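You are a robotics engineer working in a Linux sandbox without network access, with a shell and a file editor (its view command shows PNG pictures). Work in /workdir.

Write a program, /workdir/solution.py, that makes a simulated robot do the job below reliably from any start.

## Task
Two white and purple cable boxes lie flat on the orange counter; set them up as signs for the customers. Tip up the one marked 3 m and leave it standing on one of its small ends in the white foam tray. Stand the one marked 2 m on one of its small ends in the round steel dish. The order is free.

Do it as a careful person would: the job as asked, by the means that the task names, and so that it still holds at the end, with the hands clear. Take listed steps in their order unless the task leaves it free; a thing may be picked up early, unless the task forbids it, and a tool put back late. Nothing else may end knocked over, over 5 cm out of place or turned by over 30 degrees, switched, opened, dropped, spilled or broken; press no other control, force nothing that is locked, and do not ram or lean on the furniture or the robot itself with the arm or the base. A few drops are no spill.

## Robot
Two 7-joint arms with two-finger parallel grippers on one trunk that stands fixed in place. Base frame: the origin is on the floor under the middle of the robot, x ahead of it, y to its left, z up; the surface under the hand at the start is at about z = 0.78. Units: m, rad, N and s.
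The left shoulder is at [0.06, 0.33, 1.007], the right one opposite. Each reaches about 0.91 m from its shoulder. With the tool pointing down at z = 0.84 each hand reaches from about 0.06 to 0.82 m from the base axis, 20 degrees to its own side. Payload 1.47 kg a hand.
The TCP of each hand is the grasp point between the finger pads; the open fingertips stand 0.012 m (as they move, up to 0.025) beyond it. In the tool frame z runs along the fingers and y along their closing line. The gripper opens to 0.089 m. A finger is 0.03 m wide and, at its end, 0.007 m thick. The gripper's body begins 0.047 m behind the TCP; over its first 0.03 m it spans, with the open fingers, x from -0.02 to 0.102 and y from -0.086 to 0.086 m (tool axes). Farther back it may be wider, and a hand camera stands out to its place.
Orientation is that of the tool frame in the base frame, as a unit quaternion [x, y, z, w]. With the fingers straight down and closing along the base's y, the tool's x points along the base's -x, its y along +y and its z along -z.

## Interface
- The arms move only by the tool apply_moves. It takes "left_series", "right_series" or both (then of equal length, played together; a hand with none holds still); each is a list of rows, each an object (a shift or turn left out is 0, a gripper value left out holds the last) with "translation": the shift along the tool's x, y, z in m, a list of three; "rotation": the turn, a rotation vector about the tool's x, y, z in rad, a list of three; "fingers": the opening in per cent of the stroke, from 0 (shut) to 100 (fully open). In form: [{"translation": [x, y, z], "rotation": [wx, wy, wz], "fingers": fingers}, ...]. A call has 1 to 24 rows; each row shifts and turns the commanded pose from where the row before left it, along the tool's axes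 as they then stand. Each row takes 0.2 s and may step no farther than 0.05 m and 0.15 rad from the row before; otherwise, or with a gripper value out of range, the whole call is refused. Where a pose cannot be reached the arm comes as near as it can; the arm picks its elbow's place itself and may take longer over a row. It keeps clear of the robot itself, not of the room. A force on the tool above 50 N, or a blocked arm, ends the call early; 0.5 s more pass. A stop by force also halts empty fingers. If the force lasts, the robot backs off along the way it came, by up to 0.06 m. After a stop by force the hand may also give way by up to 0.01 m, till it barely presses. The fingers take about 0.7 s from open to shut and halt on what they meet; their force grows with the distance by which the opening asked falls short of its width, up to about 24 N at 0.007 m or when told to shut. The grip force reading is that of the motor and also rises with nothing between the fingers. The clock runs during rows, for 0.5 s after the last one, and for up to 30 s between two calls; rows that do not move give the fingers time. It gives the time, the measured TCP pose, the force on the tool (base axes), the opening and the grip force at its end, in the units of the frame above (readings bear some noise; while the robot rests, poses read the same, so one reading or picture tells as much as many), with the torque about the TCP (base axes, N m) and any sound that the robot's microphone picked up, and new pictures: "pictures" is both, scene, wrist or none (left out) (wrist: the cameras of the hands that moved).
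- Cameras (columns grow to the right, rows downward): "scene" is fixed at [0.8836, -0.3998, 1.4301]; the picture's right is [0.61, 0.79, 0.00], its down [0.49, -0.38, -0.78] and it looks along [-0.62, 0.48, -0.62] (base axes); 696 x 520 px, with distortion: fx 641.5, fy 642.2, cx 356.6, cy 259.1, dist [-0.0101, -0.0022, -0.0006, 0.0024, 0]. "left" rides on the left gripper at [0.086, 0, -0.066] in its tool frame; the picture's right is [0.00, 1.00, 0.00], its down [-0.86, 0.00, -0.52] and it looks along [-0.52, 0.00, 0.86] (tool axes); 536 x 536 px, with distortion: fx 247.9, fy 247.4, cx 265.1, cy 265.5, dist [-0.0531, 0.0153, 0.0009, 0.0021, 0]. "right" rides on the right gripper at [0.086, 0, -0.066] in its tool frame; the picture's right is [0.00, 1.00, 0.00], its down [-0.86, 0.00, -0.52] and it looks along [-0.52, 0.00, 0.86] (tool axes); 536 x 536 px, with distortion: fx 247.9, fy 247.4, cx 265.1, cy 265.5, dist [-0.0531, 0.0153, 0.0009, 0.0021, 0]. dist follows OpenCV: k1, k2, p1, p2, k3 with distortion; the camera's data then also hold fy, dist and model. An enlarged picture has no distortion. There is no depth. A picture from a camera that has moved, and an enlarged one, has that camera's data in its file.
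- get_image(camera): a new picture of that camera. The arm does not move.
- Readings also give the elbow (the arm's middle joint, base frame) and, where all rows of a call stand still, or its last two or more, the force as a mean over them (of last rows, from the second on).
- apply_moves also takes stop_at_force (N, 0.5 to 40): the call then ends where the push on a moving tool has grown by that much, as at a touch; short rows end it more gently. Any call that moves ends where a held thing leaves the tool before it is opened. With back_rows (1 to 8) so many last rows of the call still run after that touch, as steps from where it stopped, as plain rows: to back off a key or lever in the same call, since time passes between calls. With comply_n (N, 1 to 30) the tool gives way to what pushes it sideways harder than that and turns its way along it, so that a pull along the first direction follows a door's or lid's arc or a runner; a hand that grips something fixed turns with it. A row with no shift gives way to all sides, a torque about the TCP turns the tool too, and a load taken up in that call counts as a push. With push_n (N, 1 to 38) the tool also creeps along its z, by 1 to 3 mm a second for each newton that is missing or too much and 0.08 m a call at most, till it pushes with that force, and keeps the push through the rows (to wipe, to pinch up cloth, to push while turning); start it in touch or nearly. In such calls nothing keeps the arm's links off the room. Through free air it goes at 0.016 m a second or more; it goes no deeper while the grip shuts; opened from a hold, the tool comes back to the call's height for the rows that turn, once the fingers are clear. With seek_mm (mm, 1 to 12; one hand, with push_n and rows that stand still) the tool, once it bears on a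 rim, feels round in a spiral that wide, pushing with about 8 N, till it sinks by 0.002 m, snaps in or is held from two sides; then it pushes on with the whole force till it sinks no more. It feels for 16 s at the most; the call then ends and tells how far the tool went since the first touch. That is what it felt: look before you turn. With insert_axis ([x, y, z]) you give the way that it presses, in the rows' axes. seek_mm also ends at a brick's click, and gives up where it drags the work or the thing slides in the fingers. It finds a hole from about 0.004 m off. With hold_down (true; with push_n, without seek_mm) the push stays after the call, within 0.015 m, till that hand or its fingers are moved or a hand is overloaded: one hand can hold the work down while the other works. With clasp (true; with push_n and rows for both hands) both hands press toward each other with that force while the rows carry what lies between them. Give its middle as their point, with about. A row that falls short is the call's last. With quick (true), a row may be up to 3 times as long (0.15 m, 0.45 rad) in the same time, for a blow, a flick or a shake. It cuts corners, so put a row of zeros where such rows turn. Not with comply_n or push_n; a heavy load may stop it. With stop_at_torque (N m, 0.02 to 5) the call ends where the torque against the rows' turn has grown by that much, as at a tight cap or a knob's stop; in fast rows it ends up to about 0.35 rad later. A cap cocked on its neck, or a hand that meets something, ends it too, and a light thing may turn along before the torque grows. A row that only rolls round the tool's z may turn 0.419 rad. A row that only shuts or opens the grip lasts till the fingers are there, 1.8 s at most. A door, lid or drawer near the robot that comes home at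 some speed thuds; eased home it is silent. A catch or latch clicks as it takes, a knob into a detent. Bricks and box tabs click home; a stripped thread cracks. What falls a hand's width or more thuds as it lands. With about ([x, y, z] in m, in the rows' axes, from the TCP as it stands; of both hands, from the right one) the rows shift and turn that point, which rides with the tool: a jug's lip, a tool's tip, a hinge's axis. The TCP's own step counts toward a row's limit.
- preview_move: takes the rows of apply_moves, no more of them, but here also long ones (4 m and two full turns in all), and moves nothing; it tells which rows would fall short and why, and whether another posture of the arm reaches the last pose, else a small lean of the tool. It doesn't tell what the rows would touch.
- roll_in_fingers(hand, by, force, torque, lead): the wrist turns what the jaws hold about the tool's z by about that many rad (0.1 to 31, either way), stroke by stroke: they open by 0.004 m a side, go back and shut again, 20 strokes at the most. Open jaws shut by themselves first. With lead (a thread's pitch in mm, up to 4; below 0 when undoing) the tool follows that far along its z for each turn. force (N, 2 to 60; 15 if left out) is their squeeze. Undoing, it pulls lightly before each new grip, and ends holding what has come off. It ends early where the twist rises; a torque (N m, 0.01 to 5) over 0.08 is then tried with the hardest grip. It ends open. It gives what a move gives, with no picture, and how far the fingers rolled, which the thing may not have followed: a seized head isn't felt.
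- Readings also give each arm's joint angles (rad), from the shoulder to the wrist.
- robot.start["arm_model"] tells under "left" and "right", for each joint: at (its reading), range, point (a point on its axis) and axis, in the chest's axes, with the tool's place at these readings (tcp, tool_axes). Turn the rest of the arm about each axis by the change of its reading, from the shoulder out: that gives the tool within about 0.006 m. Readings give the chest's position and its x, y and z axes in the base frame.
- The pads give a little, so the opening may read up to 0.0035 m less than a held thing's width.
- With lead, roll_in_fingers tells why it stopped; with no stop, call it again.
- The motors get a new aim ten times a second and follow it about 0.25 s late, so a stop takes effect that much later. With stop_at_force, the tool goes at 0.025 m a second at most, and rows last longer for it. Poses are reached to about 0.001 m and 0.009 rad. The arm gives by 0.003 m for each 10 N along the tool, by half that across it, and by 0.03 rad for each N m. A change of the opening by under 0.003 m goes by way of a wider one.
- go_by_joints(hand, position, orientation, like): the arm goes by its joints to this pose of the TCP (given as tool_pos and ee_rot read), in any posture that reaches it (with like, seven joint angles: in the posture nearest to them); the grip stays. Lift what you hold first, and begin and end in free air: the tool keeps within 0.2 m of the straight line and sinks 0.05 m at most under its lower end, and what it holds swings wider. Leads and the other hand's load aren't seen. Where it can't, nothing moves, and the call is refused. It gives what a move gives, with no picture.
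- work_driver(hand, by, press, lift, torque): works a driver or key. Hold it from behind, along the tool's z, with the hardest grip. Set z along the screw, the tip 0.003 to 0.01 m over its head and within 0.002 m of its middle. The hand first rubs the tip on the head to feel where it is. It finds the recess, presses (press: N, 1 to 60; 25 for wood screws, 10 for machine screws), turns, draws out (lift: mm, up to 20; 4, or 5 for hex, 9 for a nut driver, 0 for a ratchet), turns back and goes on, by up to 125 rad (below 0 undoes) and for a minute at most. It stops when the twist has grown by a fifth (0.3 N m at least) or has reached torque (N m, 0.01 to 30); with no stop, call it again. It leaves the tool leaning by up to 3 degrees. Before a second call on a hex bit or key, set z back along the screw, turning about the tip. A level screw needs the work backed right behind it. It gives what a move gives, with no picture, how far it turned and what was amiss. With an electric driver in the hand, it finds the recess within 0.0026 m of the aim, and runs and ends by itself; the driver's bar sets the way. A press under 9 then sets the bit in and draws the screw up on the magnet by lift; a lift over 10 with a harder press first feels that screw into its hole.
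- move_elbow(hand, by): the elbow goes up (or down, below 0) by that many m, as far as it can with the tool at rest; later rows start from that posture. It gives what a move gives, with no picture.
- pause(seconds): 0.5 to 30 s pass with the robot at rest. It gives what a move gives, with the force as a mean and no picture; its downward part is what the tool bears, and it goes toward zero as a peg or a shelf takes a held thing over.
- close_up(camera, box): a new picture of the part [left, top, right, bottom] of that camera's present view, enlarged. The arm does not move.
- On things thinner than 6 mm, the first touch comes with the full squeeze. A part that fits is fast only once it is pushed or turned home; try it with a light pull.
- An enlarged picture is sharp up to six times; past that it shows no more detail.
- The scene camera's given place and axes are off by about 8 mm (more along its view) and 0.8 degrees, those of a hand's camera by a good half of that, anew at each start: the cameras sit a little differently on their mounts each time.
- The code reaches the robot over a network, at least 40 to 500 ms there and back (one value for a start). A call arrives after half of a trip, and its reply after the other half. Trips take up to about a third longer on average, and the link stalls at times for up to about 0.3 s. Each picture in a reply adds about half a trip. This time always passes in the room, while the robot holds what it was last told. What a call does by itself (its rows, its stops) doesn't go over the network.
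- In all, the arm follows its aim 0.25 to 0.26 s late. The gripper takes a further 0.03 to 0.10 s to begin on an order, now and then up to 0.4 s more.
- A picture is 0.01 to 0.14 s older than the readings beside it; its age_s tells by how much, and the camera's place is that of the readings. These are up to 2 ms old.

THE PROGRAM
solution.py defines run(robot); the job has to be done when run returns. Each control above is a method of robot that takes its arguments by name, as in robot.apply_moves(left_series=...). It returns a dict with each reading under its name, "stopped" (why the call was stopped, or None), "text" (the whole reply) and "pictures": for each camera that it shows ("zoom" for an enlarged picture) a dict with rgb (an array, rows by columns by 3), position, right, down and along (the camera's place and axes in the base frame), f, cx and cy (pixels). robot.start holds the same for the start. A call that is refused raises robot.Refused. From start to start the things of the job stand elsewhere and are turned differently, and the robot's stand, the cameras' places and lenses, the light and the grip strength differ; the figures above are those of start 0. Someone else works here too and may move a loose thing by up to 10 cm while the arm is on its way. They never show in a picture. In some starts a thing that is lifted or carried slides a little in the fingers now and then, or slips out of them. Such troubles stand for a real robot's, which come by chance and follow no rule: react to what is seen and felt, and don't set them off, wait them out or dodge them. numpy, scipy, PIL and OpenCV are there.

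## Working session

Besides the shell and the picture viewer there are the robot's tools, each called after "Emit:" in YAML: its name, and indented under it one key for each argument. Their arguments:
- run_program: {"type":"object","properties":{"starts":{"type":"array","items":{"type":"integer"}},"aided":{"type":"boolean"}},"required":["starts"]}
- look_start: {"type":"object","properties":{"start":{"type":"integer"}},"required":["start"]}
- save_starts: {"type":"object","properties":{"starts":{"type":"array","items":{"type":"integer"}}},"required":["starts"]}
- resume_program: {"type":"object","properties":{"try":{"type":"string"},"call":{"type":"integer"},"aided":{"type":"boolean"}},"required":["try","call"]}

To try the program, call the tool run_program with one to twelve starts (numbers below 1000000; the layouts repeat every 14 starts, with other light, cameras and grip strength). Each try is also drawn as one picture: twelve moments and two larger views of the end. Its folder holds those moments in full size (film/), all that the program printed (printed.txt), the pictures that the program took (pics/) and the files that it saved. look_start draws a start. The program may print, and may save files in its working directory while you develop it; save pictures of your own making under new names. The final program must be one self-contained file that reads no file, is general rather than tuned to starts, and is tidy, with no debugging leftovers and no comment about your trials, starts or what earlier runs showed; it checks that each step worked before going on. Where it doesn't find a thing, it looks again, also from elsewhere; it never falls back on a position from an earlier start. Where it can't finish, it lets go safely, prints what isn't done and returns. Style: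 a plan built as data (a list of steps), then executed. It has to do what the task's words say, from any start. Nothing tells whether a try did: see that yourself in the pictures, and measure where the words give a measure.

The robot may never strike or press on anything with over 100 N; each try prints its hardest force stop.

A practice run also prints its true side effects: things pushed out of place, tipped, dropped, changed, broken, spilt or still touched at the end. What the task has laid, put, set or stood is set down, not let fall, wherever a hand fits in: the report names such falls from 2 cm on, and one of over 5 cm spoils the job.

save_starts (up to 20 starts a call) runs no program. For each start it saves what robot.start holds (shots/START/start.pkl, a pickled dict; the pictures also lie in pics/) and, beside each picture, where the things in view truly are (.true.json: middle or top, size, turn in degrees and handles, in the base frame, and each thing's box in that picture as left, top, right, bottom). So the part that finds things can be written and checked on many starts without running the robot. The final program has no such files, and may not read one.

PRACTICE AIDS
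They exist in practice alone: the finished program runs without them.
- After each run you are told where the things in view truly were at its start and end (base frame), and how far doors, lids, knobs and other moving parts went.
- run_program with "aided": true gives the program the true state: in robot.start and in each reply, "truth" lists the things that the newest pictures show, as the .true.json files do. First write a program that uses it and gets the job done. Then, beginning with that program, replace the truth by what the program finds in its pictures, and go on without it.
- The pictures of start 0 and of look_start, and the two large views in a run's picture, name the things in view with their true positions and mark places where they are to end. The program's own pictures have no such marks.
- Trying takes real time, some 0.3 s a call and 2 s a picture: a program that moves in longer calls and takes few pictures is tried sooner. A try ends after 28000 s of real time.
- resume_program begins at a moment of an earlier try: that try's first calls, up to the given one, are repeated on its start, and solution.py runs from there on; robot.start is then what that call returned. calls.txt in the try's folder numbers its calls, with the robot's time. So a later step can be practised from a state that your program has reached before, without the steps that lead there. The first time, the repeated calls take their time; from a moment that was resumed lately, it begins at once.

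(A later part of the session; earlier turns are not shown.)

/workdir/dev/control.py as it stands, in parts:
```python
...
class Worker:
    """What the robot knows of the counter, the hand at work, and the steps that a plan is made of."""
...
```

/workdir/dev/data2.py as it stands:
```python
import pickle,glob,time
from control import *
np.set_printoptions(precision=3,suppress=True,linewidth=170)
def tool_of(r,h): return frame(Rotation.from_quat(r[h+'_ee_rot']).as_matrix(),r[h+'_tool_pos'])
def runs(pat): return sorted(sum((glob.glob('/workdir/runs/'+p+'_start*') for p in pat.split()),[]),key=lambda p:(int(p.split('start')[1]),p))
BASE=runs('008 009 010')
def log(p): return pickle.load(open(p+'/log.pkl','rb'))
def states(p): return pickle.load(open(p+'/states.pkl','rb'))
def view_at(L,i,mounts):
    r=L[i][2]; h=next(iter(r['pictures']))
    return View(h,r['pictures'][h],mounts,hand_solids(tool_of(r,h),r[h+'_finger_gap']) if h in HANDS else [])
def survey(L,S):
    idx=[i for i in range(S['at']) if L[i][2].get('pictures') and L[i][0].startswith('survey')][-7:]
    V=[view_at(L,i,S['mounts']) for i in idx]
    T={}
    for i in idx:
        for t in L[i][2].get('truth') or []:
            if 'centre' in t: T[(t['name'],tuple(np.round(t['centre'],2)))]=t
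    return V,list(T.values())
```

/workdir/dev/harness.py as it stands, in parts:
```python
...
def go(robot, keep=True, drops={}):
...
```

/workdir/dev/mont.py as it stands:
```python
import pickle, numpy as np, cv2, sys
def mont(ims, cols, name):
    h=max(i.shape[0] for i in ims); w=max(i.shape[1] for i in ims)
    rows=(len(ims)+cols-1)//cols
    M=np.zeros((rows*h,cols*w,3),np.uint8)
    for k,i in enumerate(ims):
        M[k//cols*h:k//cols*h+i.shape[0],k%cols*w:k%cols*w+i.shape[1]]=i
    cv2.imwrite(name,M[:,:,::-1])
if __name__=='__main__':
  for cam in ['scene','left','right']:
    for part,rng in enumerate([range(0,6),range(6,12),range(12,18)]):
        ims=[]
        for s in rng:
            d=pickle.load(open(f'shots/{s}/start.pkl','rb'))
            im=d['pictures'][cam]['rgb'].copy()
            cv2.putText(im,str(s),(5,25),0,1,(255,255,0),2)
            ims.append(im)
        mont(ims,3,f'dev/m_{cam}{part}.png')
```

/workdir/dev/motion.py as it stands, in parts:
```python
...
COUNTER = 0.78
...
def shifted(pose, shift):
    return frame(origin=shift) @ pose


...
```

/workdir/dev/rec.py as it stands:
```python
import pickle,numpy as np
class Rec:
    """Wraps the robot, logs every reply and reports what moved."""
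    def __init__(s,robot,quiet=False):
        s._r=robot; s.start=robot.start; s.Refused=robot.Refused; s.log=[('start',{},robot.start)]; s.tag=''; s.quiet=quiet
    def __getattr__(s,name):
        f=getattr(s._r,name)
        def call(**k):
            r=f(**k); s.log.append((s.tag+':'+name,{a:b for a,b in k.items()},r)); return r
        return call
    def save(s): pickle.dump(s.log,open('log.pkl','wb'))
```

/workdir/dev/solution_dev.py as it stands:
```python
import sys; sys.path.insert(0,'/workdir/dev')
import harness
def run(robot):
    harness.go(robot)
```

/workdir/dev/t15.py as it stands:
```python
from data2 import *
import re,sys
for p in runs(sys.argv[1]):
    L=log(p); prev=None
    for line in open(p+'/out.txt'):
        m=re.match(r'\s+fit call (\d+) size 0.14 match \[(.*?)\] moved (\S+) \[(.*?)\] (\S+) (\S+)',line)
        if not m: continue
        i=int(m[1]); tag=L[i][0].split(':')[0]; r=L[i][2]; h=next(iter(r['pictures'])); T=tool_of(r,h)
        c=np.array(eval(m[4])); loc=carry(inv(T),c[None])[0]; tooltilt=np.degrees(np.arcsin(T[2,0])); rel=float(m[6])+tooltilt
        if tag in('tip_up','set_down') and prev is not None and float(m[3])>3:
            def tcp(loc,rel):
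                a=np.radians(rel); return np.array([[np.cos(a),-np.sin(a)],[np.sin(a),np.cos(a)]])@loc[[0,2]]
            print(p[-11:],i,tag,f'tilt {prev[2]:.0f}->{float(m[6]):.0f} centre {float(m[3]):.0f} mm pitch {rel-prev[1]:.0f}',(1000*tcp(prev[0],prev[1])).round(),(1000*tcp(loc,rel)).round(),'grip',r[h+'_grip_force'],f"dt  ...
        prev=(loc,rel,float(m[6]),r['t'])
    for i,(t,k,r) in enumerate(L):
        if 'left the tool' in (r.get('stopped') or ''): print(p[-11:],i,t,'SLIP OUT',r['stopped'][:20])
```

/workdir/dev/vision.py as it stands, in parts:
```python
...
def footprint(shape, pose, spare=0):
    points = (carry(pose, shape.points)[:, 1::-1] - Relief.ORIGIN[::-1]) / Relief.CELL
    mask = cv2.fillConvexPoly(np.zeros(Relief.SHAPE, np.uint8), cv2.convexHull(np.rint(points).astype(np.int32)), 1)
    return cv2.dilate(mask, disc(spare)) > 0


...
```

View /workdir/runs/021_start32/film.png

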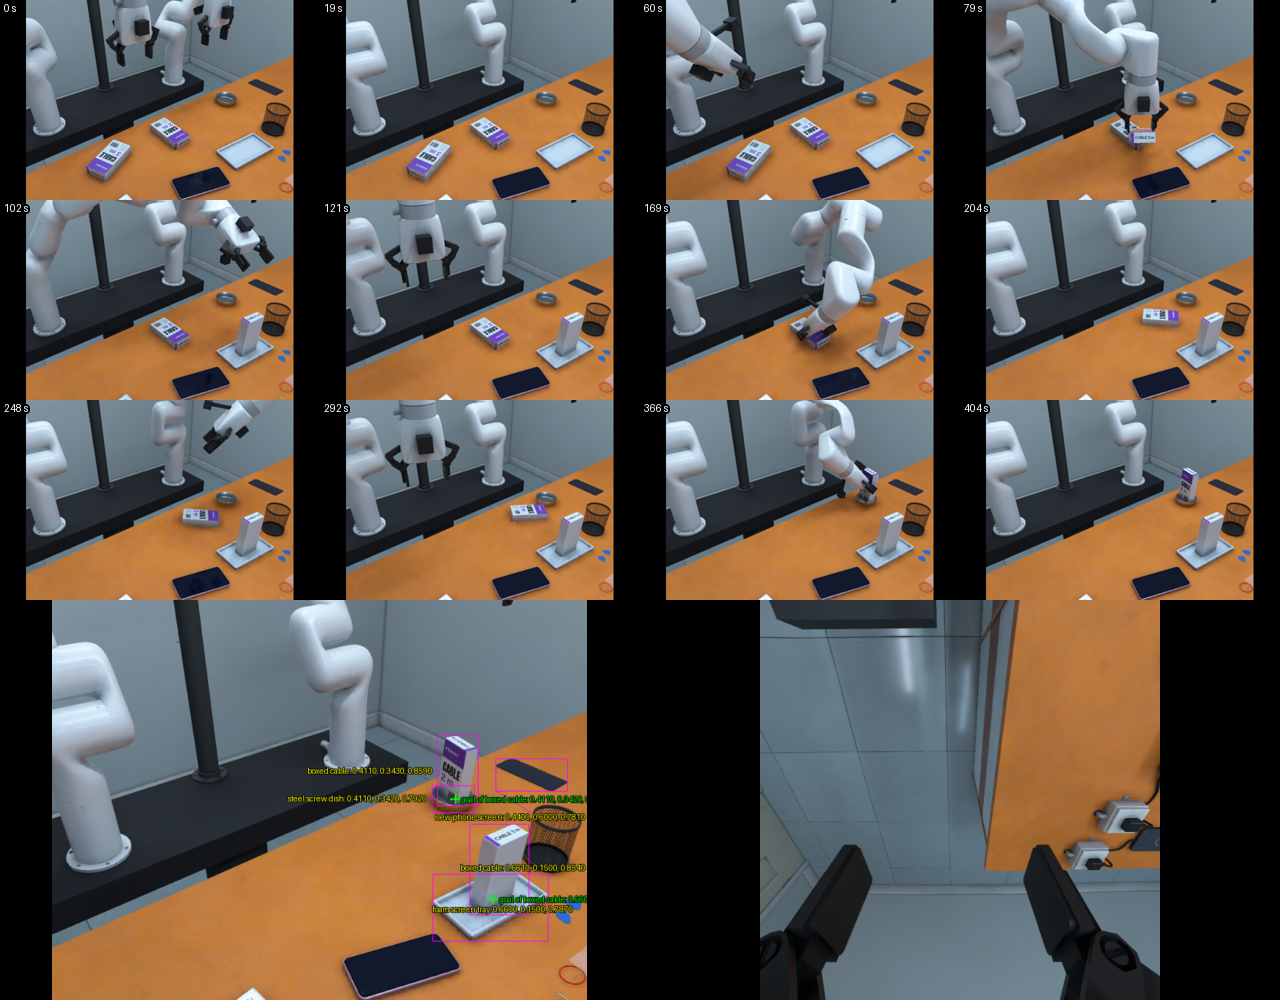

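```bash
cd /workdir && cp dev/solution_dev.py solution.py
```

```text
(no output)
```

Emit:
run_program:
  starts: [29,30,32]
  aided: true

```text
start 29: the program ran to its end; ended at 359 s after 117 calls; force stops 0; side effects: none; picture: runs/022_start29/film.png
truly, at the start (base frame, m): boxed cable middle [0.532, -0.089, 0.795], turned -20.0 degrees; foam screen tray middle [0.66, 0.15, 0.787], turned 84.0 degrees; boxed cable middle [0.373, -0.161, 0.795], turned 65.0 degrees; steel screw dish middle [0.462, 0.382, 0.792], turned 175.0 degrees; phone middle [0.665, -0.065, 0.784], turned 162.0 degrees; boxed screen guard middle [0.632, -0.345, 0.795], turned -173.0 degrees
truly, at the end (base frame, m): boxed cable middle [0.657, 0.149, 0.854], turned -96.0 degrees; foam screen tray middle [0.661, 0.15, 0.787], turned 84.0 degrees; boxed cable middle [0.465, 0.382, 0.859], turned 146.0 degrees; steel screw dish middle [0.466, 0.385, 0.792], turned 172.0 degrees; new phone screen middle [0.44, 0.6, 0.781], turned 90.0 degrees
truly, parts that move: tweezers spring leg turns from 0 (shut) to 3 (open) degrees: -0 at the start, -0 to -0 on the way, -0 at the end; glue remover rod turns from 0 (shut) to 360 (open) degrees: 0 at the start, 0 to 0 on the way, 0 at the end; contact cleaner spray button slides from 0 (shut) to 2 (open) mm: -0 at the start, -0 to -0 on the way, -0 at the end
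!! take_hold 2 Setback('the box is no longer where it was')
Both boxes stand in their places.

start 30: the program ran to its end; ended at 242 s after 94 calls; force stops 0; side effects: none; picture: runs/022_start30/film.png
truly, at the start (base frame, m): boxed cable middle [0.439, -0.236, 0.795], turned 110.0 degrees; foam screen tray middle [0.679, 0.131, 0.787], turned -96.0 degrees; boxed cable middle [0.474, -0.044, 0.795], turned 162.0 degrees; steel screw dish middle [0.449, 0.266, 0.792], turned 53.0 degrees; pen pot middle [0.65, 0.33, 0.829], turned 90.0 degrees; opening pick middle [0.748, 0.26, 0.78], turned 110.0 degrees; opening pick middle [0.757, 0.219, 0.78], turned -120.0 degrees; phone middle [0.665, -0.065, 0.784], turned 162.0 degrees; alcohol bottle cap middle [0.84, 0.264, 0.898], turned -110.0 degrees; boxed screen guard middle [0.632, -0.345, 0.795], turned -173.0 degrees
truly, at the end (base frame, m): boxed cable middle [0.679, 0.13, 0.854], turned -96.0 degrees; foam screen tray middle [0.679, 0.131, 0.787], turned -96.0 degrees; boxed cable middle [0.449, 0.266, 0.86], turned -55.0 degrees; steel screw dish middle [0.449, 0.266, 0.792], turned 53.0 degrees; new phone screen middle [0.44, 0.6, 0.781], turned 90.0 degrees
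truly, parts that move: tweezers spring leg turns from 0 (shut) to 3 (open) degrees: -0 at the start, -0 to -0 on the way, -0 at the end; glue remover rod turns from 0 (shut) to 360 (open) degrees: 0 at the start, 0 to 0 on the way, 0 at the end
Both boxes stand in their places.

start 32: the program ran to its end; ended at 231 s after 93 calls; force stops 0; side effects: none; picture: runs/022_start32/film.png
truly, at the start (base frame, m): boxed cable middle [0.426, -0.237, 0.795], turned -155.0 degrees; foam screen tray middle [0.66, 0.15, 0.787], turned 84.0 degrees; boxed cable middle [0.44, -0.003, 0.795], turned -88.0 degrees; steel screw dish middle [0.411, 0.342, 0.792], turned 169.0 degrees; pen pot middle [0.65, 0.33, 0.829], turned 90.0 degrees; phone middle [0.665, -0.065, 0.784], turned 162.0 degrees
truly, at the end (base frame, m): boxed cable middle [0.662, 0.15, 0.854], turned -96.0 degrees; foam screen tray middle [0.66, 0.15, 0.787], turned 84.0 degrees; boxed cable middle [0.411, 0.342, 0.861], turned 3.0 degrees; steel screw dish middle [0.411, 0.342, 0.792], turned 169.0 degrees; new phone screen middle [0.44, 0.6, 0.781], turned 90.0 degrees
truly, parts that move: tweezers spring leg turns from 0 (shut) to 3 (open) degrees: -0 at the start, -0 to -0 on the way, -0 at the end; glue remover rod turns from 0 (shut) to 360 (open) degrees: 0 at the start, 0 to 0 on the way, 0 at the end; glue remover power button slides from 0 (shut) to 2 (open) mm: -0 at the start, -0 to -0 on the way, -0 at the end
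Both boxes stand in their places.
```

```bash
cd /workdir && cp dev/fallback_021.py solution.py && cd dev && python3 - <<'EOF'
import cv2
from mont import mont
ims=[]
for n in ('082','118','153','084','120','155'):
    a=cv2.imread(f'/workdir/runs/021_start32/pics/{n}_left.png')[:,:,::-1].copy()
    cv2.putText(a,n,(5,25),0,0.8,(255,255,0),2); ims.append(cv2.resize(a,None,fx=.7,fy=.7,interpolation=cv2.INTER_AREA))
mont(ims,3,'g.png')
EOF
python3 t15.py "020 022" | cut -c1-150
```

```text
022_start29 31 tip_up tilt 0->42 centre 6 mm pitch -3 [-9.  7.] [-13.  12.] grip 27.6 dt 6.2
022_start29 92 tip_up tilt 0->40 centre 11 mm pitch -6 [-13.   6.] [-24.  10.] grip 27.9 dt 6.5
022_start30 32 tip_up tilt 0->44 centre 4 mm pitch -2 [-9.  4.] [-12.   5.] grip 27.9 dt 8.9
022_start30 73 tip_up tilt 45->90 centre 4 mm pitch 1 [-9.  4.] [-8.  8.] grip 27.7 dt 5.3
022_start32 30 tip_up tilt 0->44 centre 5 mm pitch -2 [-9.  3.] [-11.   7.] grip 27.5 dt 5.4
022_start32 32 tip_up tilt 44->88 centre 4 mm pitch -1 [-11.   7.] [-11.  12.] grip 28.3 dt 5.5
0_start1020 30 tip_up tilt 0->44 centre 4 mm pitch -1 [-10.   7.] [-12.  11.] grip 24.5 dt 5.0
0_start1035 30 tip_up tilt 0->42 centre 7 mm pitch -3 [-9.  7.] [-15.  11.] grip 27.1 dt 5.4
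0_start1035 32 tip_up tilt 42->86 centre 5 mm pitch -2 [-15.  11.] [-15.  16.] grip 27.7 dt 5.4
0_start1035 72 set_down tilt 90->91 centre 4 mm pitch 1 [-10.   2.] [-10.   6.] grip 27.9 dt 5.5
0_start1054 56 tip_up tilt 45->89 centre 4 mm pitch -1 [-10.   5.] [-12.   9.] grip 28.0 dt 5.4
0_start1058 56 tip_up tilt 0->42 centre 7 mm pitch -3 [-10.   5.] [-14.  11.] grip 28.0 dt 8.6
0_start1058 93 tip_up tilt 0->6 centre 14 mm pitch 6 [-13.   5.] [-27.   4.] grip 27.8 dt 2.0
0_start1071 33 tip_up tilt 45->89 centre 4 mm pitch -1 [-10.   4.] [-12.   8.] grip 25.0 dt 4.9
0_start1071 69 tip_up tilt 0->43 centre 7 mm pitch -3 [-9.  4.] [-13.  10.] grip 25.1 dt 4.9
```

View /workdir/dev/g.png

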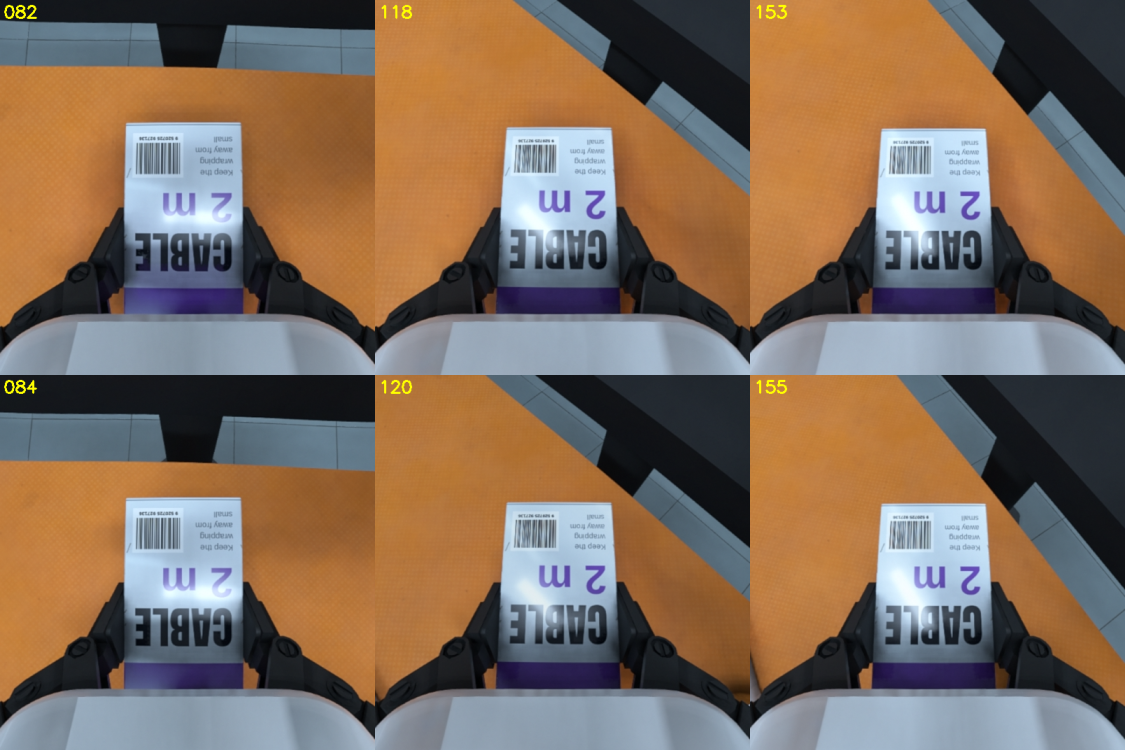

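```bash
cd /workdir && cmp solution.py dev/fallback_021.py && echo unchanged
```

```text
unchanged
```

Emit:
run_program:
  starts: [36,37,38,39,40,41,42,43,44,45,46,47]
  aided: false

```text
start 36: the program ran to its end; ended at 323 s after 125 calls; force stops 0; side effects: none; picture: runs/023_start36/film.png
truly, at the start (base frame, m): boxed cable middle [0.471, -0.376, 0.795], turned -55.0 degrees; foam screen tray middle [0.66, 0.05, 0.787], turned 84.0 degrees; boxed cable middle [0.442, 0.033, 0.795], turned -68.0 degrees; steel screw dish middle [0.367, 0.169, 0.792], turned 153.0 degrees; pen pot middle [0.65, 0.23, 0.829], turned 90.0 degrees; phone middle [0.665, -0.165, 0.784], turned 162.0 degrees; opening pick middle [0.748, 0.16, 0.78], turned 110.0 degrees; opening pick middle [0.757, 0.119, 0.78], turned -120.0 degrees; new phone screen middle [0.44, 0.5, 0.781], turned 90.0 degrees; alcohol bottle cap middle [0.84, 0.164, 0.898], turned -110.0 degrees; boxed screen guard middle [0.632, -0.445, 0.795], turned -173.0 degrees; phone middle [0.625, -0.45, 0.784], turned 176.0 degrees
truly, at the end (base frame, m): boxed cable middle [0.661, 0.051, 0.854], turned -96.0 degrees; foam screen tray middle [0.66, 0.051, 0.787], turned 84.0 degrees; boxed cable middle [0.366, 0.169, 0.86], turned -22.0 degrees; steel screw dish middle [0.366, 0.169, 0.792], turned 154.0 degrees
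truly, parts that move: UV lamp start button slides from 0 (shut) to 2 (open) mm: -0 at the start, -0 to -0 on the way, -0 at the end; tweezers spring leg turns from 0 (shut) to 3 (open) degrees: -0 at the start, -0 to -0 on the way, -0 at the end; glue remover rod turns from 0 (shut) to 360 (open) degrees: 0 at the start, 0 to 0 on the way, 0 at the end
tip_up (3 m): the box has slid to the fingertips
Both boxes stand in their places.

start 37: the program ran to its end; ended at 229 s after 94 calls; force stops 0; side effects: none; picture: runs/023_start37/film.png
truly, at the start (base frame, m): boxed cable middle [0.423, 0.031, 0.795], turned -148.0 degrees; foam screen tray middle [0.66, 0.15, 0.787], turned 84.0 degrees; boxed cable middle [0.498, -0.177, 0.795], turned 31.0 degrees; steel screw dish middle [0.358, 0.338, 0.792], turned 80.0 degrees; pen pot middle [0.65, 0.33, 0.829], turned 90.0 degrees; phone middle [0.665, -0.065, 0.784], turned 162.0 degrees; boxed screen guard middle [0.632, -0.345, 0.795], turned -173.0 degrees
truly, at the end (base frame, m): boxed cable middle [0.66, 0.15, 0.854], turned -96.0 degrees; foam screen tray middle [0.66, 0.15, 0.787], turned 84.0 degrees; boxed cable middle [0.358, 0.339, 0.861], turned 14.0 degrees; steel screw dish middle [0.358, 0.338, 0.792], turned 80.0 degrees; new phone screen middle [0.44, 0.6, 0.781], turned 90.0 degrees
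truly, parts that move: tweezers spring leg turns from 0 (shut) to 3 (open) degrees: -0 at the start, -0 to -0 on the way, -0 at the end; glue remover rod turns from 0 (shut) to 360 (open) degrees: 0 at the start, 0 to 0 on the way, 0 at the end
Both boxes stand in their places.

start 38: the program ran to its end; ended at 338 s after 115 calls; force stops 0; side effects: none; picture: runs/023_start38/film.png
truly, at the start (base frame, m): boxed cable middle [0.511, -0.159, 0.795], turned 130.0 degrees; foam screen tray middle [0.695, 0.104, 0.787], turned 8.0 degrees; boxed cable middle [0.469, 0.018, 0.795], turned -123.0 degrees; steel screw dish middle [0.388, 0.267, 0.792], turned 6.0 degrees; pen pot middle [0.65, 0.33, 0.829], turned 90.0 degrees; phone middle [0.665, -0.065, 0.784], turned 162.0 degrees; boxed screen guard middle [0.632, -0.345, 0.795], turned -173.0 degrees; phone middle [0.625, -0.35, 0.784], turned 176.0 degrees
truly, at the end (base frame, m): boxed cable middle [0.695, 0.105, 0.854], turned -173.0 degrees; foam screen tray middle [0.695, 0.104, 0.787], turned 8.0 degrees; boxed cable middle [0.387, 0.266, 0.859], turned -42.0 degrees; steel screw dish middle [0.387, 0.266, 0.792], turned 7.0 degrees; new phone screen middle [0.44, 0.6, 0.781], turned 90.0 degrees
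truly, parts that move: tweezers spring leg turns from 0 (shut) to 3 (open) degrees: -0 at the start, -0 to -0 on the way, -0 at the end; glue remover rod turns from 0 (shut) to 360 (open) degrees: 0 at the start, 0 to 0 on the way, 0 at the end
take_hold (3 m): the box is no longer where it was
Both boxes stand in their places.

start 39: the program ran to its end; ended at 345 s after 114 calls; force stops 0; side effects: none; picture: runs/023_start39/film.png
truly, at the start (base frame, m): boxed cable middle [0.403, -0.281, 0.795], turned -9.0 degrees; foam screen tray middle [0.61, 0.1, 0.787], turned 84.0 degrees; boxed cable middle [0.406, -0.025, 0.795], turned 41.0 degrees; steel screw dish middle [0.383, 0.296, 0.792], turned 106.0 degrees; pen pot middle [0.6, 0.28, 0.829], turned 90.0 degrees; phone middle [0.615, -0.115, 0.784], turned 162.0 degrees
truly, at the end (base frame, m): boxed cable middle [0.612, 0.101, 0.854], turned -96.0 degrees; foam screen tray middle [0.61, 0.1, 0.787], turned 84.0 degrees; boxed cable middle [0.382, 0.298, 0.859], turned 1.0 degrees; steel screw dish middle [0.383, 0.297, 0.792], turned 105.0 degrees; new phone screen middle [0.39, 0.55, 0.781], turned 90.0 degrees
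truly, parts that move: UV lamp start button slides from 0 (shut) to 2 (open) mm: -0 at the start, -0 to -0 on the way, -0 at the end; contact cleaner spray button slides from 0 (shut) to 2 (open) mm: -0 at the start, -0 to -0 on the way, -0 at the end; glue remover rod turns from 0 (shut) to 360 (open) degrees: 0 at the start, 0 to 0 on the way, 0 at the end; tweezers spring leg turns from 0 (shut) to 3 (open) degrees: -0 at the start, -0 to -0 on the way, -0 at the end
take_hold (3 m): the box is no longer where it was
Both boxes stand in their places.

start 40: the program ran to its end; ended at 240 s after 91 calls; force stops 0; side effects: none; picture: runs/023_start40/film.png
truly, at the start (base frame, m): boxed cable middle [0.377, -0.176, 0.795], turned 65.0 degrees; foam screen tray middle [0.667, 0.129, 0.787], turned 87.0 degrees; boxed cable middle [0.4, 0.0, 0.795], turned 90.0 degrees; steel screw dish middle [0.418, 0.115, 0.792], turned -172.0 degrees; pen pot middle [0.65, 0.28, 0.829], turned 90.0 degrees; phone middle [0.665, -0.115, 0.784], turned 162.0 degrees
truly, at the end (base frame, m): boxed cable middle [0.666, 0.128, 0.854], turned -93.0 degrees; foam screen tray middle [0.667, 0.129, 0.787], turned 87.0 degrees; boxed cable middle [0.419, 0.114, 0.859], turned 57.0 degrees; steel screw dish middle [0.419, 0.115, 0.792], turned -173.0 degrees
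truly, parts that move: tweezers spring leg turns from 0 (shut) to 3 (open) degrees: -0 at the start, -0 to -0 on the way, -0 at the end; glue remover rod turns from 0 (shut) to 360 (open) degrees: 0 at the start, 0 to 0 on the way, 0 at the end
Both boxes stand in their places.

start 41: the program ran to its end; ended at 228 s after 94 calls; force stops 0; side effects: none; picture: runs/023_start41/film.png
truly, at the start (base frame, m): boxed cable middle [0.395, -0.265, 0.795], turned 44.0 degrees; foam screen tray middle [0.629, 0.068, 0.787], turned 6.0 degrees; boxed cable middle [0.401, 0.075, 0.795], turned 12.0 degrees; steel screw dish middle [0.452, 0.232, 0.792], turned 47.0 degrees; phone middle [0.615, -0.115, 0.784], turned 162.0 degrees; boxed screen guard middle [0.582, -0.395, 0.795], turned -173.0 degrees; phone middle [0.575, -0.4, 0.784], turned 176.0 degrees; yellow rubber band middle [0.72, -0.251, 0.786]; pen pot middle [0.6, 0.28, 0.829], turned 90.0 degrees; orange rubber band middle [0.737, -0.195, 0.781]; pink rubber band middle [0.727, -0.237, 0.781]; green rubber band middle [0.734, -0.226, 0.784]; stretched pink rubber band middle [0.69, -0.33, 0.787]; yellow rubber band middle [0.73, -0.253, 0.784]; steel tweezers middle [0.753, -0.107, 0.781], turned 61.0 degrees; stretched green rubber band middle [0.722, -0.296, 0.787]
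truly, at the end (base frame, m): boxed cable middle [0.629, 0.067, 0.854], turned 171.0 degrees; foam screen tray middle [0.629, 0.068, 0.787], turned 6.0 degrees; boxed cable middle [0.451, 0.234, 0.86], turned 3.0 degrees; steel screw dish middle [0.451, 0.234, 0.792], turned 48.0 degrees; new phone screen middle [0.39, 0.55, 0.781], turned 90.0 degrees
truly, parts that move: tweezers spring leg turns from 0 (shut) to 3 (open) degrees: -0 at the start, -0 to -0 on the way, -0 at the end; UV lamp start button slides from 0 (shut) to 2 (open) mm: -0 at the start, -0 to -0 on the way, -0 at the end; glue remover rod turns from 0 (shut) to 360 (open) degrees: 0 at the start, 0 to 0 on the way, 0 at the end
Both boxes stand in their places.

start 42: the program ran to its end; ended at 302 s after 112 calls; force stops 0; side effects: none; picture: runs/023_start42/film.png
truly, at the start (base frame, m): boxed cable middle [0.392, -0.186, 0.795], turned 55.0 degrees; foam screen tray middle [0.61, 0.1, 0.787], turned 84.0 degrees; boxed cable middle [0.408, -0.003, 0.795], turned 82.0 degrees; steel screw dish middle [0.436, 0.185, 0.792], turned 76.0 degrees; pen pot middle [0.6, 0.28, 0.829], turned 90.0 degrees; phone middle [0.615, -0.115, 0.784], turned 162.0 degrees
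truly, at the end (base frame, m): boxed cable middle [0.61, 0.099, 0.854], turned -96.0 degrees; foam screen tray middle [0.61, 0.1, 0.787], turned 84.0 degrees; boxed cable middle [0.436, 0.184, 0.86], turned 30.0 degrees; steel screw dish middle [0.436, 0.185, 0.792], turned 77.0 degrees; new phone screen middle [0.39, 0.55, 0.781], turned 90.0 degrees
truly, parts that move: UV lamp start button slides from 0 (shut) to 2 (open) mm: -0 at the start, -0 to -0 on the way, -0 at the end; glue remover rod turns from 0 (shut) to 360 (open) degrees: 0 at the start, 0 to 0 on the way, 0 at the end; tweezers spring leg turns from 0 (shut) to 3 (open) degrees: -0 at the start, -0 to -0 on the way, -0 at the end; glue remover power button slides from 0 (shut) to 2 (open) mm: -0 at the start, -0 to -0 on the way, -0 at the end
take_hold (3 m): the box is no longer where it was
Both boxes stand in their places.

start 43: the program ran to its end; ended at 352 s after 126 calls; force stops 0; side effects: none; picture: runs/023_start43/film.png
truly, at the start (base frame, m): boxed cable middle [0.532, -0.089, 0.795], turned -20.0 degrees; foam screen tray middle [0.66, 0.15, 0.787], turned 84.0 degrees; boxed cable middle [0.373, -0.161, 0.795], turned 65.0 degrees; steel screw dish middle [0.462, 0.382, 0.792], turned 175.0 degrees; pen pot middle [0.65, 0.33, 0.829], turned 90.0 degrees; phone middle [0.665, -0.065, 0.784], turned 162.0 degrees; opening pick middle [0.748, 0.26, 0.78], turned 110.0 degrees; boxed screen guard middle [0.632, -0.345, 0.795], turned -173.0 degrees; phone middle [0.625, -0.35, 0.784], turned 176.0 degrees; opening pick middle [0.757, 0.219, 0.78], turned -120.0 degrees; alcohol bottle cap middle [0.84, 0.264, 0.898], turned -110.0 degrees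; new phone screen middle [0.44, 0.6, 0.781], turned 90.0 degrees; alcohol bottle middle [0.84, 0.264, 0.841], turned -110.0 degrees; UV lamp start button middle [0.742, 0.595, 0.888], slid to -0.0 (shut 0.0, open 0.002); stretched pink rubber band middle [0.74, -0.28, 0.787]; UV curing lamp middle [0.76, 0.595, 0.833], turned 90.0 degrees
truly, at the end (base frame, m): boxed cable middle [0.661, 0.149, 0.854], turned -96.0 degrees; foam screen tray middle [0.661, 0.15, 0.787], turned 84.0 degrees; boxed cable middle [0.462, 0.382, 0.861], turned 29.0 degrees; steel screw dish middle [0.462, 0.381, 0.792], turned 175.0 degrees; new phone screen middle [0.44, 0.6, 0.781], turned 90.0 degrees
truly, parts that move: UV lamp start button slides from 0 (shut) to 2 (open) mm: -0 at the start, -0 to -0 on the way, -0 at the end; tweezers spring leg turns from 0 (shut) to 3 (open) degrees: -0 at the start, -0 to -0 on the way, -0 at the end; glue remover rod turns from 0 (shut) to 360 (open) degrees: 0 at the start, 0 to 0 on the way, 0 at the end
tip_up (2 m): stopped in row 12 (left hand): the held thing left the tool; the commanded pose is now the measured one
Both boxes stand in their places.

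start 44: the program ran to its end; ended at 294 s after 114 calls; force stops 0; side effects: none; picture: runs/023_start44/film.png
truly, at the start (base frame, m): boxed cable middle [0.439, -0.236, 0.795], turned 110.0 degrees; foam screen tray middle [0.679, 0.131, 0.787], turned -96.0 degrees; boxed cable middle [0.474, -0.044, 0.795], turned 162.0 degrees; steel screw dish middle [0.449, 0.266, 0.792], turned 53.0 degrees; pen pot middle [0.65, 0.33, 0.829], turned 90.0 degrees; phone middle [0.665, -0.065, 0.784], turned 162.0 degrees
truly, at the end (base frame, m): boxed cable middle [0.678, 0.131, 0.854], turned -96.0 degrees; foam screen tray middle [0.679, 0.131, 0.787], turned -96.0 degrees; boxed cable middle [0.447, 0.266, 0.861], turned -60.0 degrees; steel screw dish middle [0.446, 0.265, 0.792], turned 53.0 degrees; new phone screen middle [0.44, 0.6, 0.781], turned 90.0 degrees
truly, parts that move: tweezers spring leg turns from 0 (shut) to 3 (open) degrees: -0 at the start, -0 to -0 on the way, -0 at the end; glue remover rod turns from 0 (shut) to 360 (open) degrees: 0 at the start, 0 to 0 on the way, 0 at the end; contact cleaner spray button slides from 0 (shut) to 2 (open) mm: -0 at the start, -0 to -0 on the way, -0 at the end
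take_hold (3 m): the box is no longer where it was
Both boxes stand in their places.

start 45: the program ran to its end; ended at 229 s after 91 calls; force stops 0; side effects: none; picture: runs/023_start45/film.png
truly, at the start (base frame, m): boxed cable middle [0.517, -0.157, 0.795], turned 144.0 degrees; foam screen tray middle [0.66, 0.1, 0.787], turned 84.0 degrees; boxed cable middle [0.445, 0.064, 0.795], turned 92.0 degrees; steel screw dish middle [0.389, 0.189, 0.792], turned 95.0 degrees; phone middle [0.665, -0.115, 0.784], turned 162.0 degrees; pen pot middle [0.65, 0.28, 0.829], turned 90.0 degrees
truly, at the end (base frame, m): boxed cable middle [0.66, 0.1, 0.854], turned -96.0 degrees; foam screen tray middle [0.66, 0.1, 0.787], turned 84.0 degrees; boxed cable middle [0.39, 0.19, 0.859], turned 47.0 degrees; steel screw dish middle [0.39, 0.189, 0.792], turned 95.0 degrees
truly, parts that move: tweezers spring leg turns from 0 (shut) to 3 (open) degrees: -0 at the start, -0 to -0 on the way, -0 at the end; glue remover rod turns from 0 (shut) to 360 (open) degrees: 0 at the start, 0 to 0 on the way, 0 at the end
Both boxes stand in their places.

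start 46: the program ran to its end; ended at 340 s after 114 calls; force stops 0; side effects: none; picture: runs/023_start46/film.png
truly, at the start (base frame, m): boxed cable middle [0.426, -0.237, 0.795], turned -155.0 degrees; foam screen tray middle [0.66, 0.15, 0.787], turned 84.0 degrees; boxed cable middle [0.44, -0.003, 0.795], turned -88.0 degrees; steel screw dish middle [0.411, 0.342, 0.792], turned 169.0 degrees; pen pot middle [0.65, 0.33, 0.829], turned 90.0 degrees; phone middle [0.665, -0.065, 0.784], turned 162.0 degrees
truly, at the end (base frame, m): boxed cable middle [0.66, 0.15, 0.854], turned -96.0 degrees; foam screen tray middle [0.66, 0.15, 0.787], turned 84.0 degrees; boxed cable middle [0.412, 0.343, 0.861], turned 3.0 degrees; steel screw dish middle [0.412, 0.343, 0.792], turned 169.0 degrees; new phone screen middle [0.44, 0.6, 0.781], turned 90.0 degrees
truly, parts that move: tweezers spring leg turns from 0 (shut) to 3 (open) degrees: -0 at the start, -0 to -0 on the way, -0 at the end; glue remover rod turns from 0 (shut) to 360 (open) degrees: 0 at the start, 0 to 0 on the way, 0 at the end; glue remover power button slides from 0 (shut) to 2 (open) mm: -0 at the start, -0 to -0 on the way, -0 at the end
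take_hold (3 m): the box is no longer where it was
Both boxes stand in their places.

start 47: the program ran to its end; ended at 310 s after 115 calls; force stops 0; side effects: none; picture: runs/023_start47/film.png
truly, at the start (base frame, m): boxed cable middle [0.348, -0.16, 0.795], turned 137.0 degrees; foam screen tray middle [0.648, 0.085, 0.787], turned 172.0 degrees; boxed cable middle [0.493, -0.134, 0.795], turned -1.0 degrees; steel screw dish middle [0.357, 0.188, 0.792], turned -61.0 degrees; pen pot middle [0.6, 0.28, 0.829], turned 90.0 degrees; opening pick middle [0.707, 0.169, 0.78], turned -120.0 degrees; opening pick middle [0.698, 0.21, 0.78], turned 110.0 degrees; alcohol bottle cap middle [0.79, 0.214, 0.898], turned -110.0 degrees; phone middle [0.615, -0.115, 0.784], turned 162.0 degrees; alcohol bottle middle [0.79, 0.214, 0.841], turned -110.0 degrees; red rubber band middle [0.777, 0.074, 0.781]; boxed screen guard middle [0.582, -0.395, 0.795], turned -173.0 degrees
truly, at the end (base frame, m): boxed cable middle [0.65, 0.085, 0.854], turned 172.0 degrees; foam screen tray middle [0.648, 0.086, 0.787], turned 172.0 degrees; boxed cable middle [0.358, 0.19, 0.859], turned -6.0 degrees; steel screw dish middle [0.357, 0.189, 0.792], turned -60.0 degrees; new phone screen middle [0.39, 0.55, 0.781], turned 90.0 degrees
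truly, parts that move: UV lamp start button slides from 0 (shut) to 2 (open) mm: -0 at the start, -0 to -0 on the way, -0 at the end; glue remover rod turns from 0 (shut) to 360 (open) degrees: 0 at the start, 0 to 0 on the way, 0 at the end; tweezers spring leg turns from 0 (shut) to 3 (open) degrees: -0 at the start, -0 to -0 on the way, -0 at the end
take_hold (2 m): the box is no longer where it was
Both boxes stand in their places.
```

```bash
cd /workdir && cmp solution.py dev/fallback_021.py && echo unchanged && cd dev && python3 - <<'EOF'
import cv2,glob
from mont import mont
ims=[]
for s in range(36,48):
    a=cv2.imread(f'/workdir/runs/023_start{s}/film.png')[600:1000,52:587,::-1].copy()
    cv2.putText(a,str(s),(5,25),0,0.9,(255,255,0),2); ims.append(cv2.resize(a,None,fx=.85,fy=.85,interpolation=cv2.INTER_AREA))
mont(ims,3,'g.png')
EOF
```

```text
unchanged
```

View /workdir/dev/g.png

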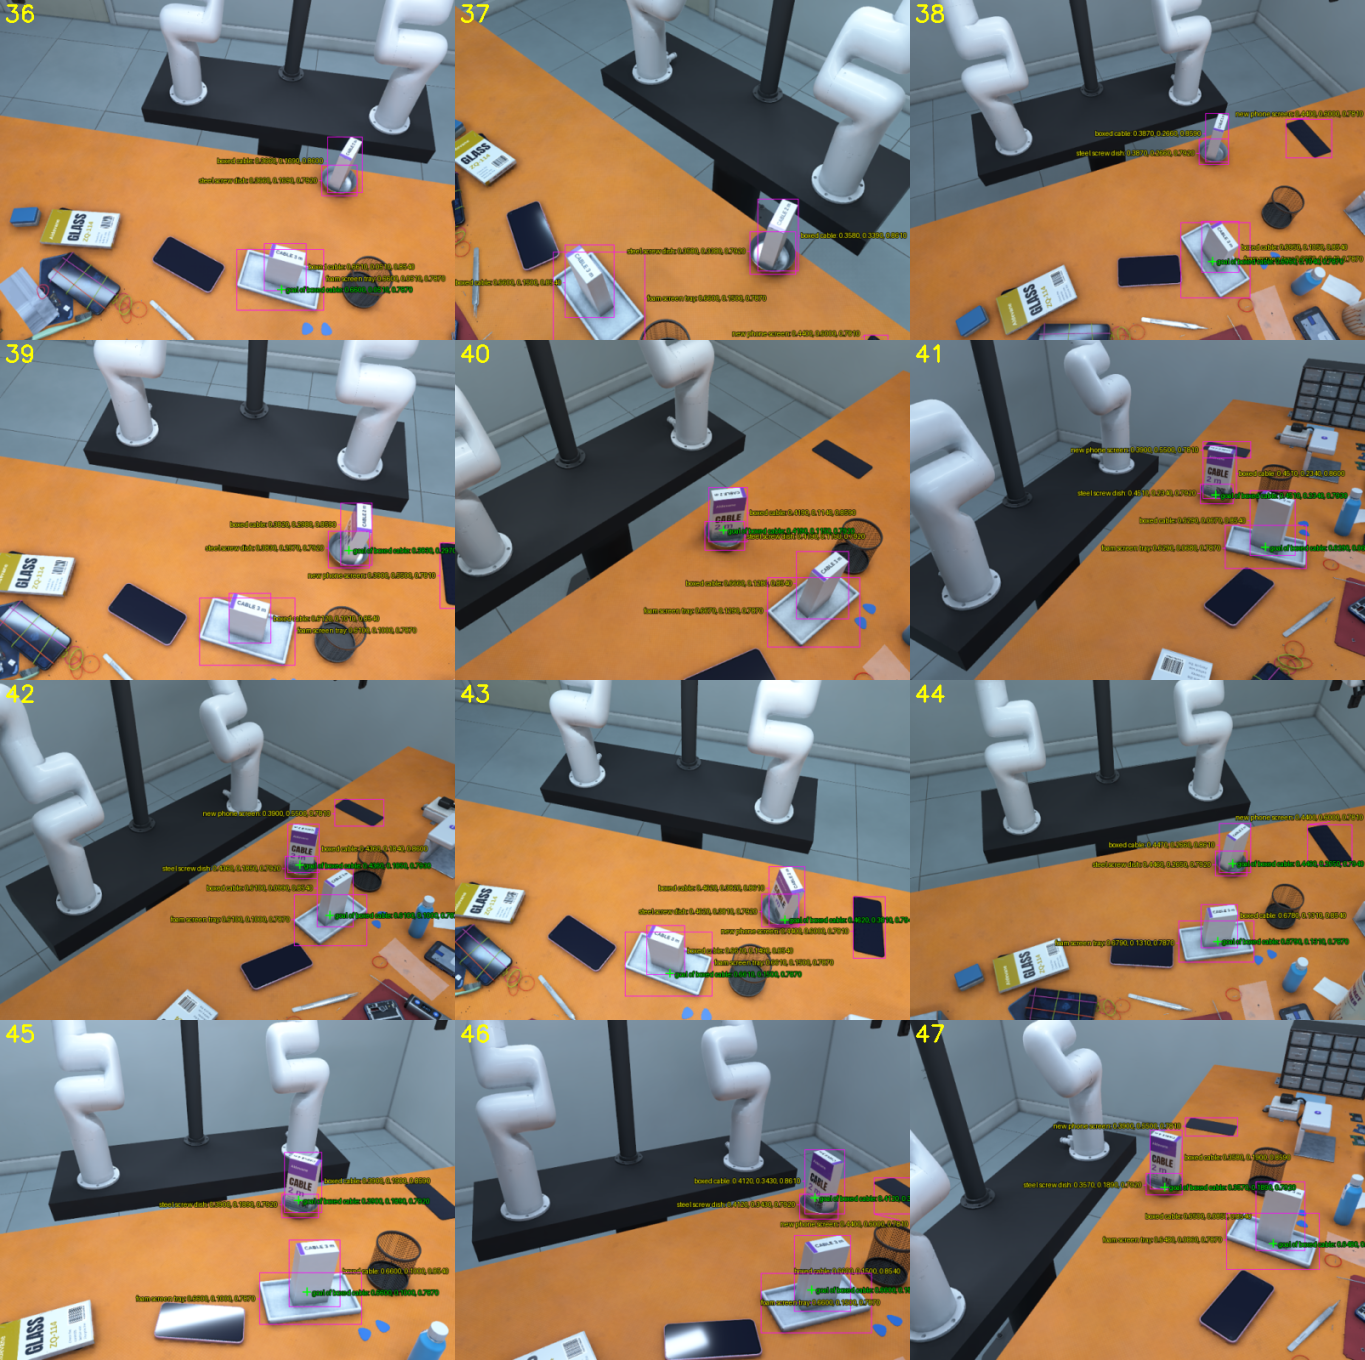

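```bash
cd /workdir && cat > solution.py <<'EOF'
import sys, os; sys.path.insert(0,'/workdir/dev')
import harness
from control import *
def run(robot):
    rng=np.random.default_rng(int(os.getcwd().split('start')[-1].split('/')[0]))
    import control
    plan=Worker.plan_way; todo={'2','3'}
    def plan_way(self,sign):
        if sign.digit in todo:
            todo.discard(sign.digit); true=self.holders[sign]
            while True:
                a=rng.uniform(0,6.28); fake=shifted(true,rng.uniform(0.025,0.1)*np.array([np.cos(a),np.sin(a),0]))
                free=self.carved.copy(); free[footprint(sign.shape,true,5)]=COUNTER
                if fake[0,3]>0.34 and free[footprint(sign.shape,fake)].max()<COUNTER+0.02: break
            self.carved=free; self.holders[sign]=fake
            print('## holder',sign.digit,'believed off by',(fake-true)[:2,3].round(3))
        plan(self,sign)
    control.TRANSFER=tuple(plan_way if f is plan else f for f in control.TRANSFER)
    harness.go(robot)
EOF
```

```text
(no output)
```

Emit:
run_program:
  starts: [0,2,4,9]
  aided: true

```text
start 0: the program ran to its end; ended at 429 s after 163 calls; force stops 0; side effects: none; picture: runs/024_start0/film.png
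truly, at the start (base frame, m): boxed cable middle [0.392, -0.186, 0.795], turned 55.0 degrees; foam screen tray middle [0.61, 0.1, 0.787], turned 84.0 degrees; boxed cable middle [0.408, -0.003, 0.795], turned 82.0 degrees; steel screw dish middle [0.436, 0.185, 0.792], turned 76.0 degrees; pen pot middle [0.6, 0.28, 0.829], turned 90.0 degrees; phone middle [0.615, -0.115, 0.784], turned 162.0 degrees; opening pick middle [0.698, 0.21, 0.78], turned 110.0 degrees; alcohol bottle cap middle [0.79, 0.214, 0.898], turned -110.0 degrees; opening pick middle [0.707, 0.169, 0.78], turned -120.0 degrees; boxed screen guard middle [0.582, -0.395, 0.795], turned -173.0 degrees; phone middle [0.575, -0.4, 0.784], turned 176.0 degrees
truly, at the end (base frame, m): boxed cable middle [0.613, 0.1, 0.854], turned -95.0 degrees; foam screen tray middle [0.61, 0.1, 0.787], turned 84.0 degrees; boxed cable middle [0.437, 0.187, 0.86], turned 43.0 degrees; steel screw dish middle [0.436, 0.186, 0.792], turned 76.0 degrees; new phone screen middle [0.39, 0.55, 0.781], turned 90.0 degrees
truly, parts that move: UV lamp start button slides from 0 (shut) to 2 (open) mm: -0 at the start, -0 to -0 on the way, -0 at the end; glue remover rod turns from 0 (shut) to 360 (open) degrees: 0 at the start, 0 to 0 on the way, 0 at the end; tweezers spring leg turns from 0 (shut) to 3 (open) degrees: -0 at the start, -0 to -0 on the way, -0 at the end; glue remover power button slides from 0 (shut) to 2 (open) mm: -0 at the start, -0 to -0 on the way, -0 at the end
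## holder 3 believed off by [-0.03  -0.034]
!! set_down 3 Setback('the white foam tray is no longer where it was')
## holder 2 believed off by [0.025 0.007]
!! set_down 2 Setback('the round steel dish is no longer where it was')
Both boxes stand in their places.

start 2: the program ran to its end; ended at 613 s after 226 calls; force stops 0; side effects: none; picture: runs/024_start2/film.png
truly, at the start (base frame, m): boxed cable middle [0.439, -0.236, 0.795], turned 110.0 degrees; foam screen tray middle [0.679, 0.131, 0.787], turned -96.0 degrees; boxed cable middle [0.474, -0.044, 0.795], turned 162.0 degrees; steel screw dish middle [0.449, 0.266, 0.792], turned 53.0 degrees; phone middle [0.665, -0.065, 0.784], turned 162.0 degrees; boxed screen guard middle [0.632, -0.345, 0.795], turned -173.0 degrees; phone middle [0.625, -0.35, 0.784], turned 176.0 degrees; stretched pink rubber band middle [0.74, -0.28, 0.787]; pink rubber band middle [0.777, -0.187, 0.781]; rubber-banded phone middle [0.756, -0.286, 0.787], turned -21.0 degrees; stretched green rubber band middle [0.752, -0.298, 0.788]; stretched green rubber band middle [0.772, -0.246, 0.787]; green rubber band middle [0.784, -0.176, 0.784]; pen pot middle [0.65, 0.33, 0.829], turned 90.0 degrees; orange rubber band middle [0.787, -0.145, 0.781]; stretched pink rubber band middle [0.732, -0.349, 0.789]
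truly, at the end (base frame, m): boxed cable middle [0.681, 0.129, 0.854], turned -96.0 degrees; foam screen tray middle [0.679, 0.131, 0.787], turned -96.0 degrees; boxed cable middle [0.449, 0.267, 0.86], turned -57.0 degrees; steel screw dish middle [0.448, 0.267, 0.792], turned 53.0 degrees; new phone screen middle [0.44, 0.6, 0.781], turned 90.0 degrees
truly, parts that move: tweezers spring leg turns from 0 (shut) to 3 (open) degrees: -0 at the start, -0 to -0 on the way, -0 at the end; glue remover rod turns from 0 (shut) to 360 (open) degrees: 0 at the start, 0 to 0 on the way, 0 at the end
## holder 3 believed off by [-0.003  0.047]
!! tip_up 3 Setback('the box has slid to the fingertips')
## holder 2 believed off by [ 0.012 -0.029]
!! set_down 2 Setback('the round steel dish is no longer where it was')
!! tip_up 2 Setback('stopped in row 13 (right hand): the held thing left the tool; the commanded pose is now the measured one')
!! tip_up 2 Setback('the box has slid to the fingertips')
Both boxes stand in their places.

start 4: the program ran to its end; ended at 398 s after 151 calls; force stops 0; side effects: none; picture: runs/024_start4/film.png
truly, at the start (base frame, m): boxed cable middle [0.426, -0.237, 0.795], turned -155.0 degrees; foam screen tray middle [0.66, 0.15, 0.787], turned 84.0 degrees; boxed cable middle [0.44, -0.003, 0.795], turned -88.0 degrees; steel screw dish middle [0.411, 0.342, 0.792], turned 169.0 degrees; phone middle [0.665, -0.065, 0.784], turned 162.0 degrees; boxed screen guard middle [0.632, -0.345, 0.795], turned -173.0 degrees
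truly, at the end (base frame, m): boxed cable middle [0.659, 0.151, 0.854], turned -96.0 degrees; foam screen tray middle [0.66, 0.149, 0.787], turned 84.0 degrees; boxed cable middle [0.411, 0.343, 0.861], turned -1.0 degrees; steel screw dish middle [0.411, 0.342, 0.792], turned 169.0 degrees; new phone screen middle [0.44, 0.6, 0.781], turned 90.0 degrees
truly, parts that move: tweezers spring leg turns from 0 (shut) to 3 (open) degrees: -0 at the start, -0 to -0 on the way, -0 at the end; glue remover rod turns from 0 (shut) to 360 (open) degrees: 0 at the start, 0 to 0 on the way, 0 at the end; glue remover power button slides from 0 (shut) to 2 (open) mm: -0 at the start, -0 to -0 on the way, -0 at the end
## holder 3 believed off by [-0.042 -0.033]
!! take_hold 3 Setback('the box is no longer where it was')
## holder 2 believed off by [ 0.012 -0.036]
!! set_down 2 Setback('the round steel dish is no longer where it was')
Both boxes stand in their places.

start 9: the program ran to its end; ended at 447 s after 166 calls; force stops 0; side effects: none; picture: runs/024_start9/film.png
truly, at the start (base frame, m): boxed cable middle [0.423, 0.031, 0.795], turned -148.0 degrees; foam screen tray middle [0.66, 0.15, 0.787], turned 84.0 degrees; boxed cable middle [0.498, -0.177, 0.795], turned 31.0 degrees; steel screw dish middle [0.358, 0.338, 0.792], turned 80.0 degrees; pen pot middle [0.65, 0.33, 0.829], turned 90.0 degrees; phone middle [0.665, -0.065, 0.784], turned 162.0 degrees; opening pick middle [0.748, 0.26, 0.78], turned 110.0 degrees; opening pick middle [0.757, 0.219, 0.78], turned -120.0 degrees
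truly, at the end (base frame, m): boxed cable middle [0.661, 0.151, 0.854], turned -96.0 degrees; foam screen tray middle [0.66, 0.15, 0.787], turned 84.0 degrees; boxed cable middle [0.359, 0.337, 0.861], turned 16.0 degrees; steel screw dish middle [0.359, 0.336, 0.792], turned 80.0 degrees; new phone screen middle [0.44, 0.6, 0.781], turned 90.0 degrees
truly, parts that move: tweezers spring leg turns from 0 (shut) to 3 (open) degrees: -0 at the start, -0 to -0 on the way, -0 at the end; glue remover rod turns from 0 (shut) to 360 (open) degrees: 0 at the start, 0 to 0 on the way, 0 at the end
## holder 3 believed off by [ 0.032 -0.034]
!! set_down 3 Setback('the white foam tray is no longer where it was')
## holder 2 believed off by [ 0.06  -0.072]
!! set_down 2 Setback('the round steel dish is no longer where it was')
Both boxes stand in their places.
```

```bash
cd /workdir && cp solution.py dev/solution_moved.py && cp dev/fallback_021.py solution.py
```

```text
(no output)
```

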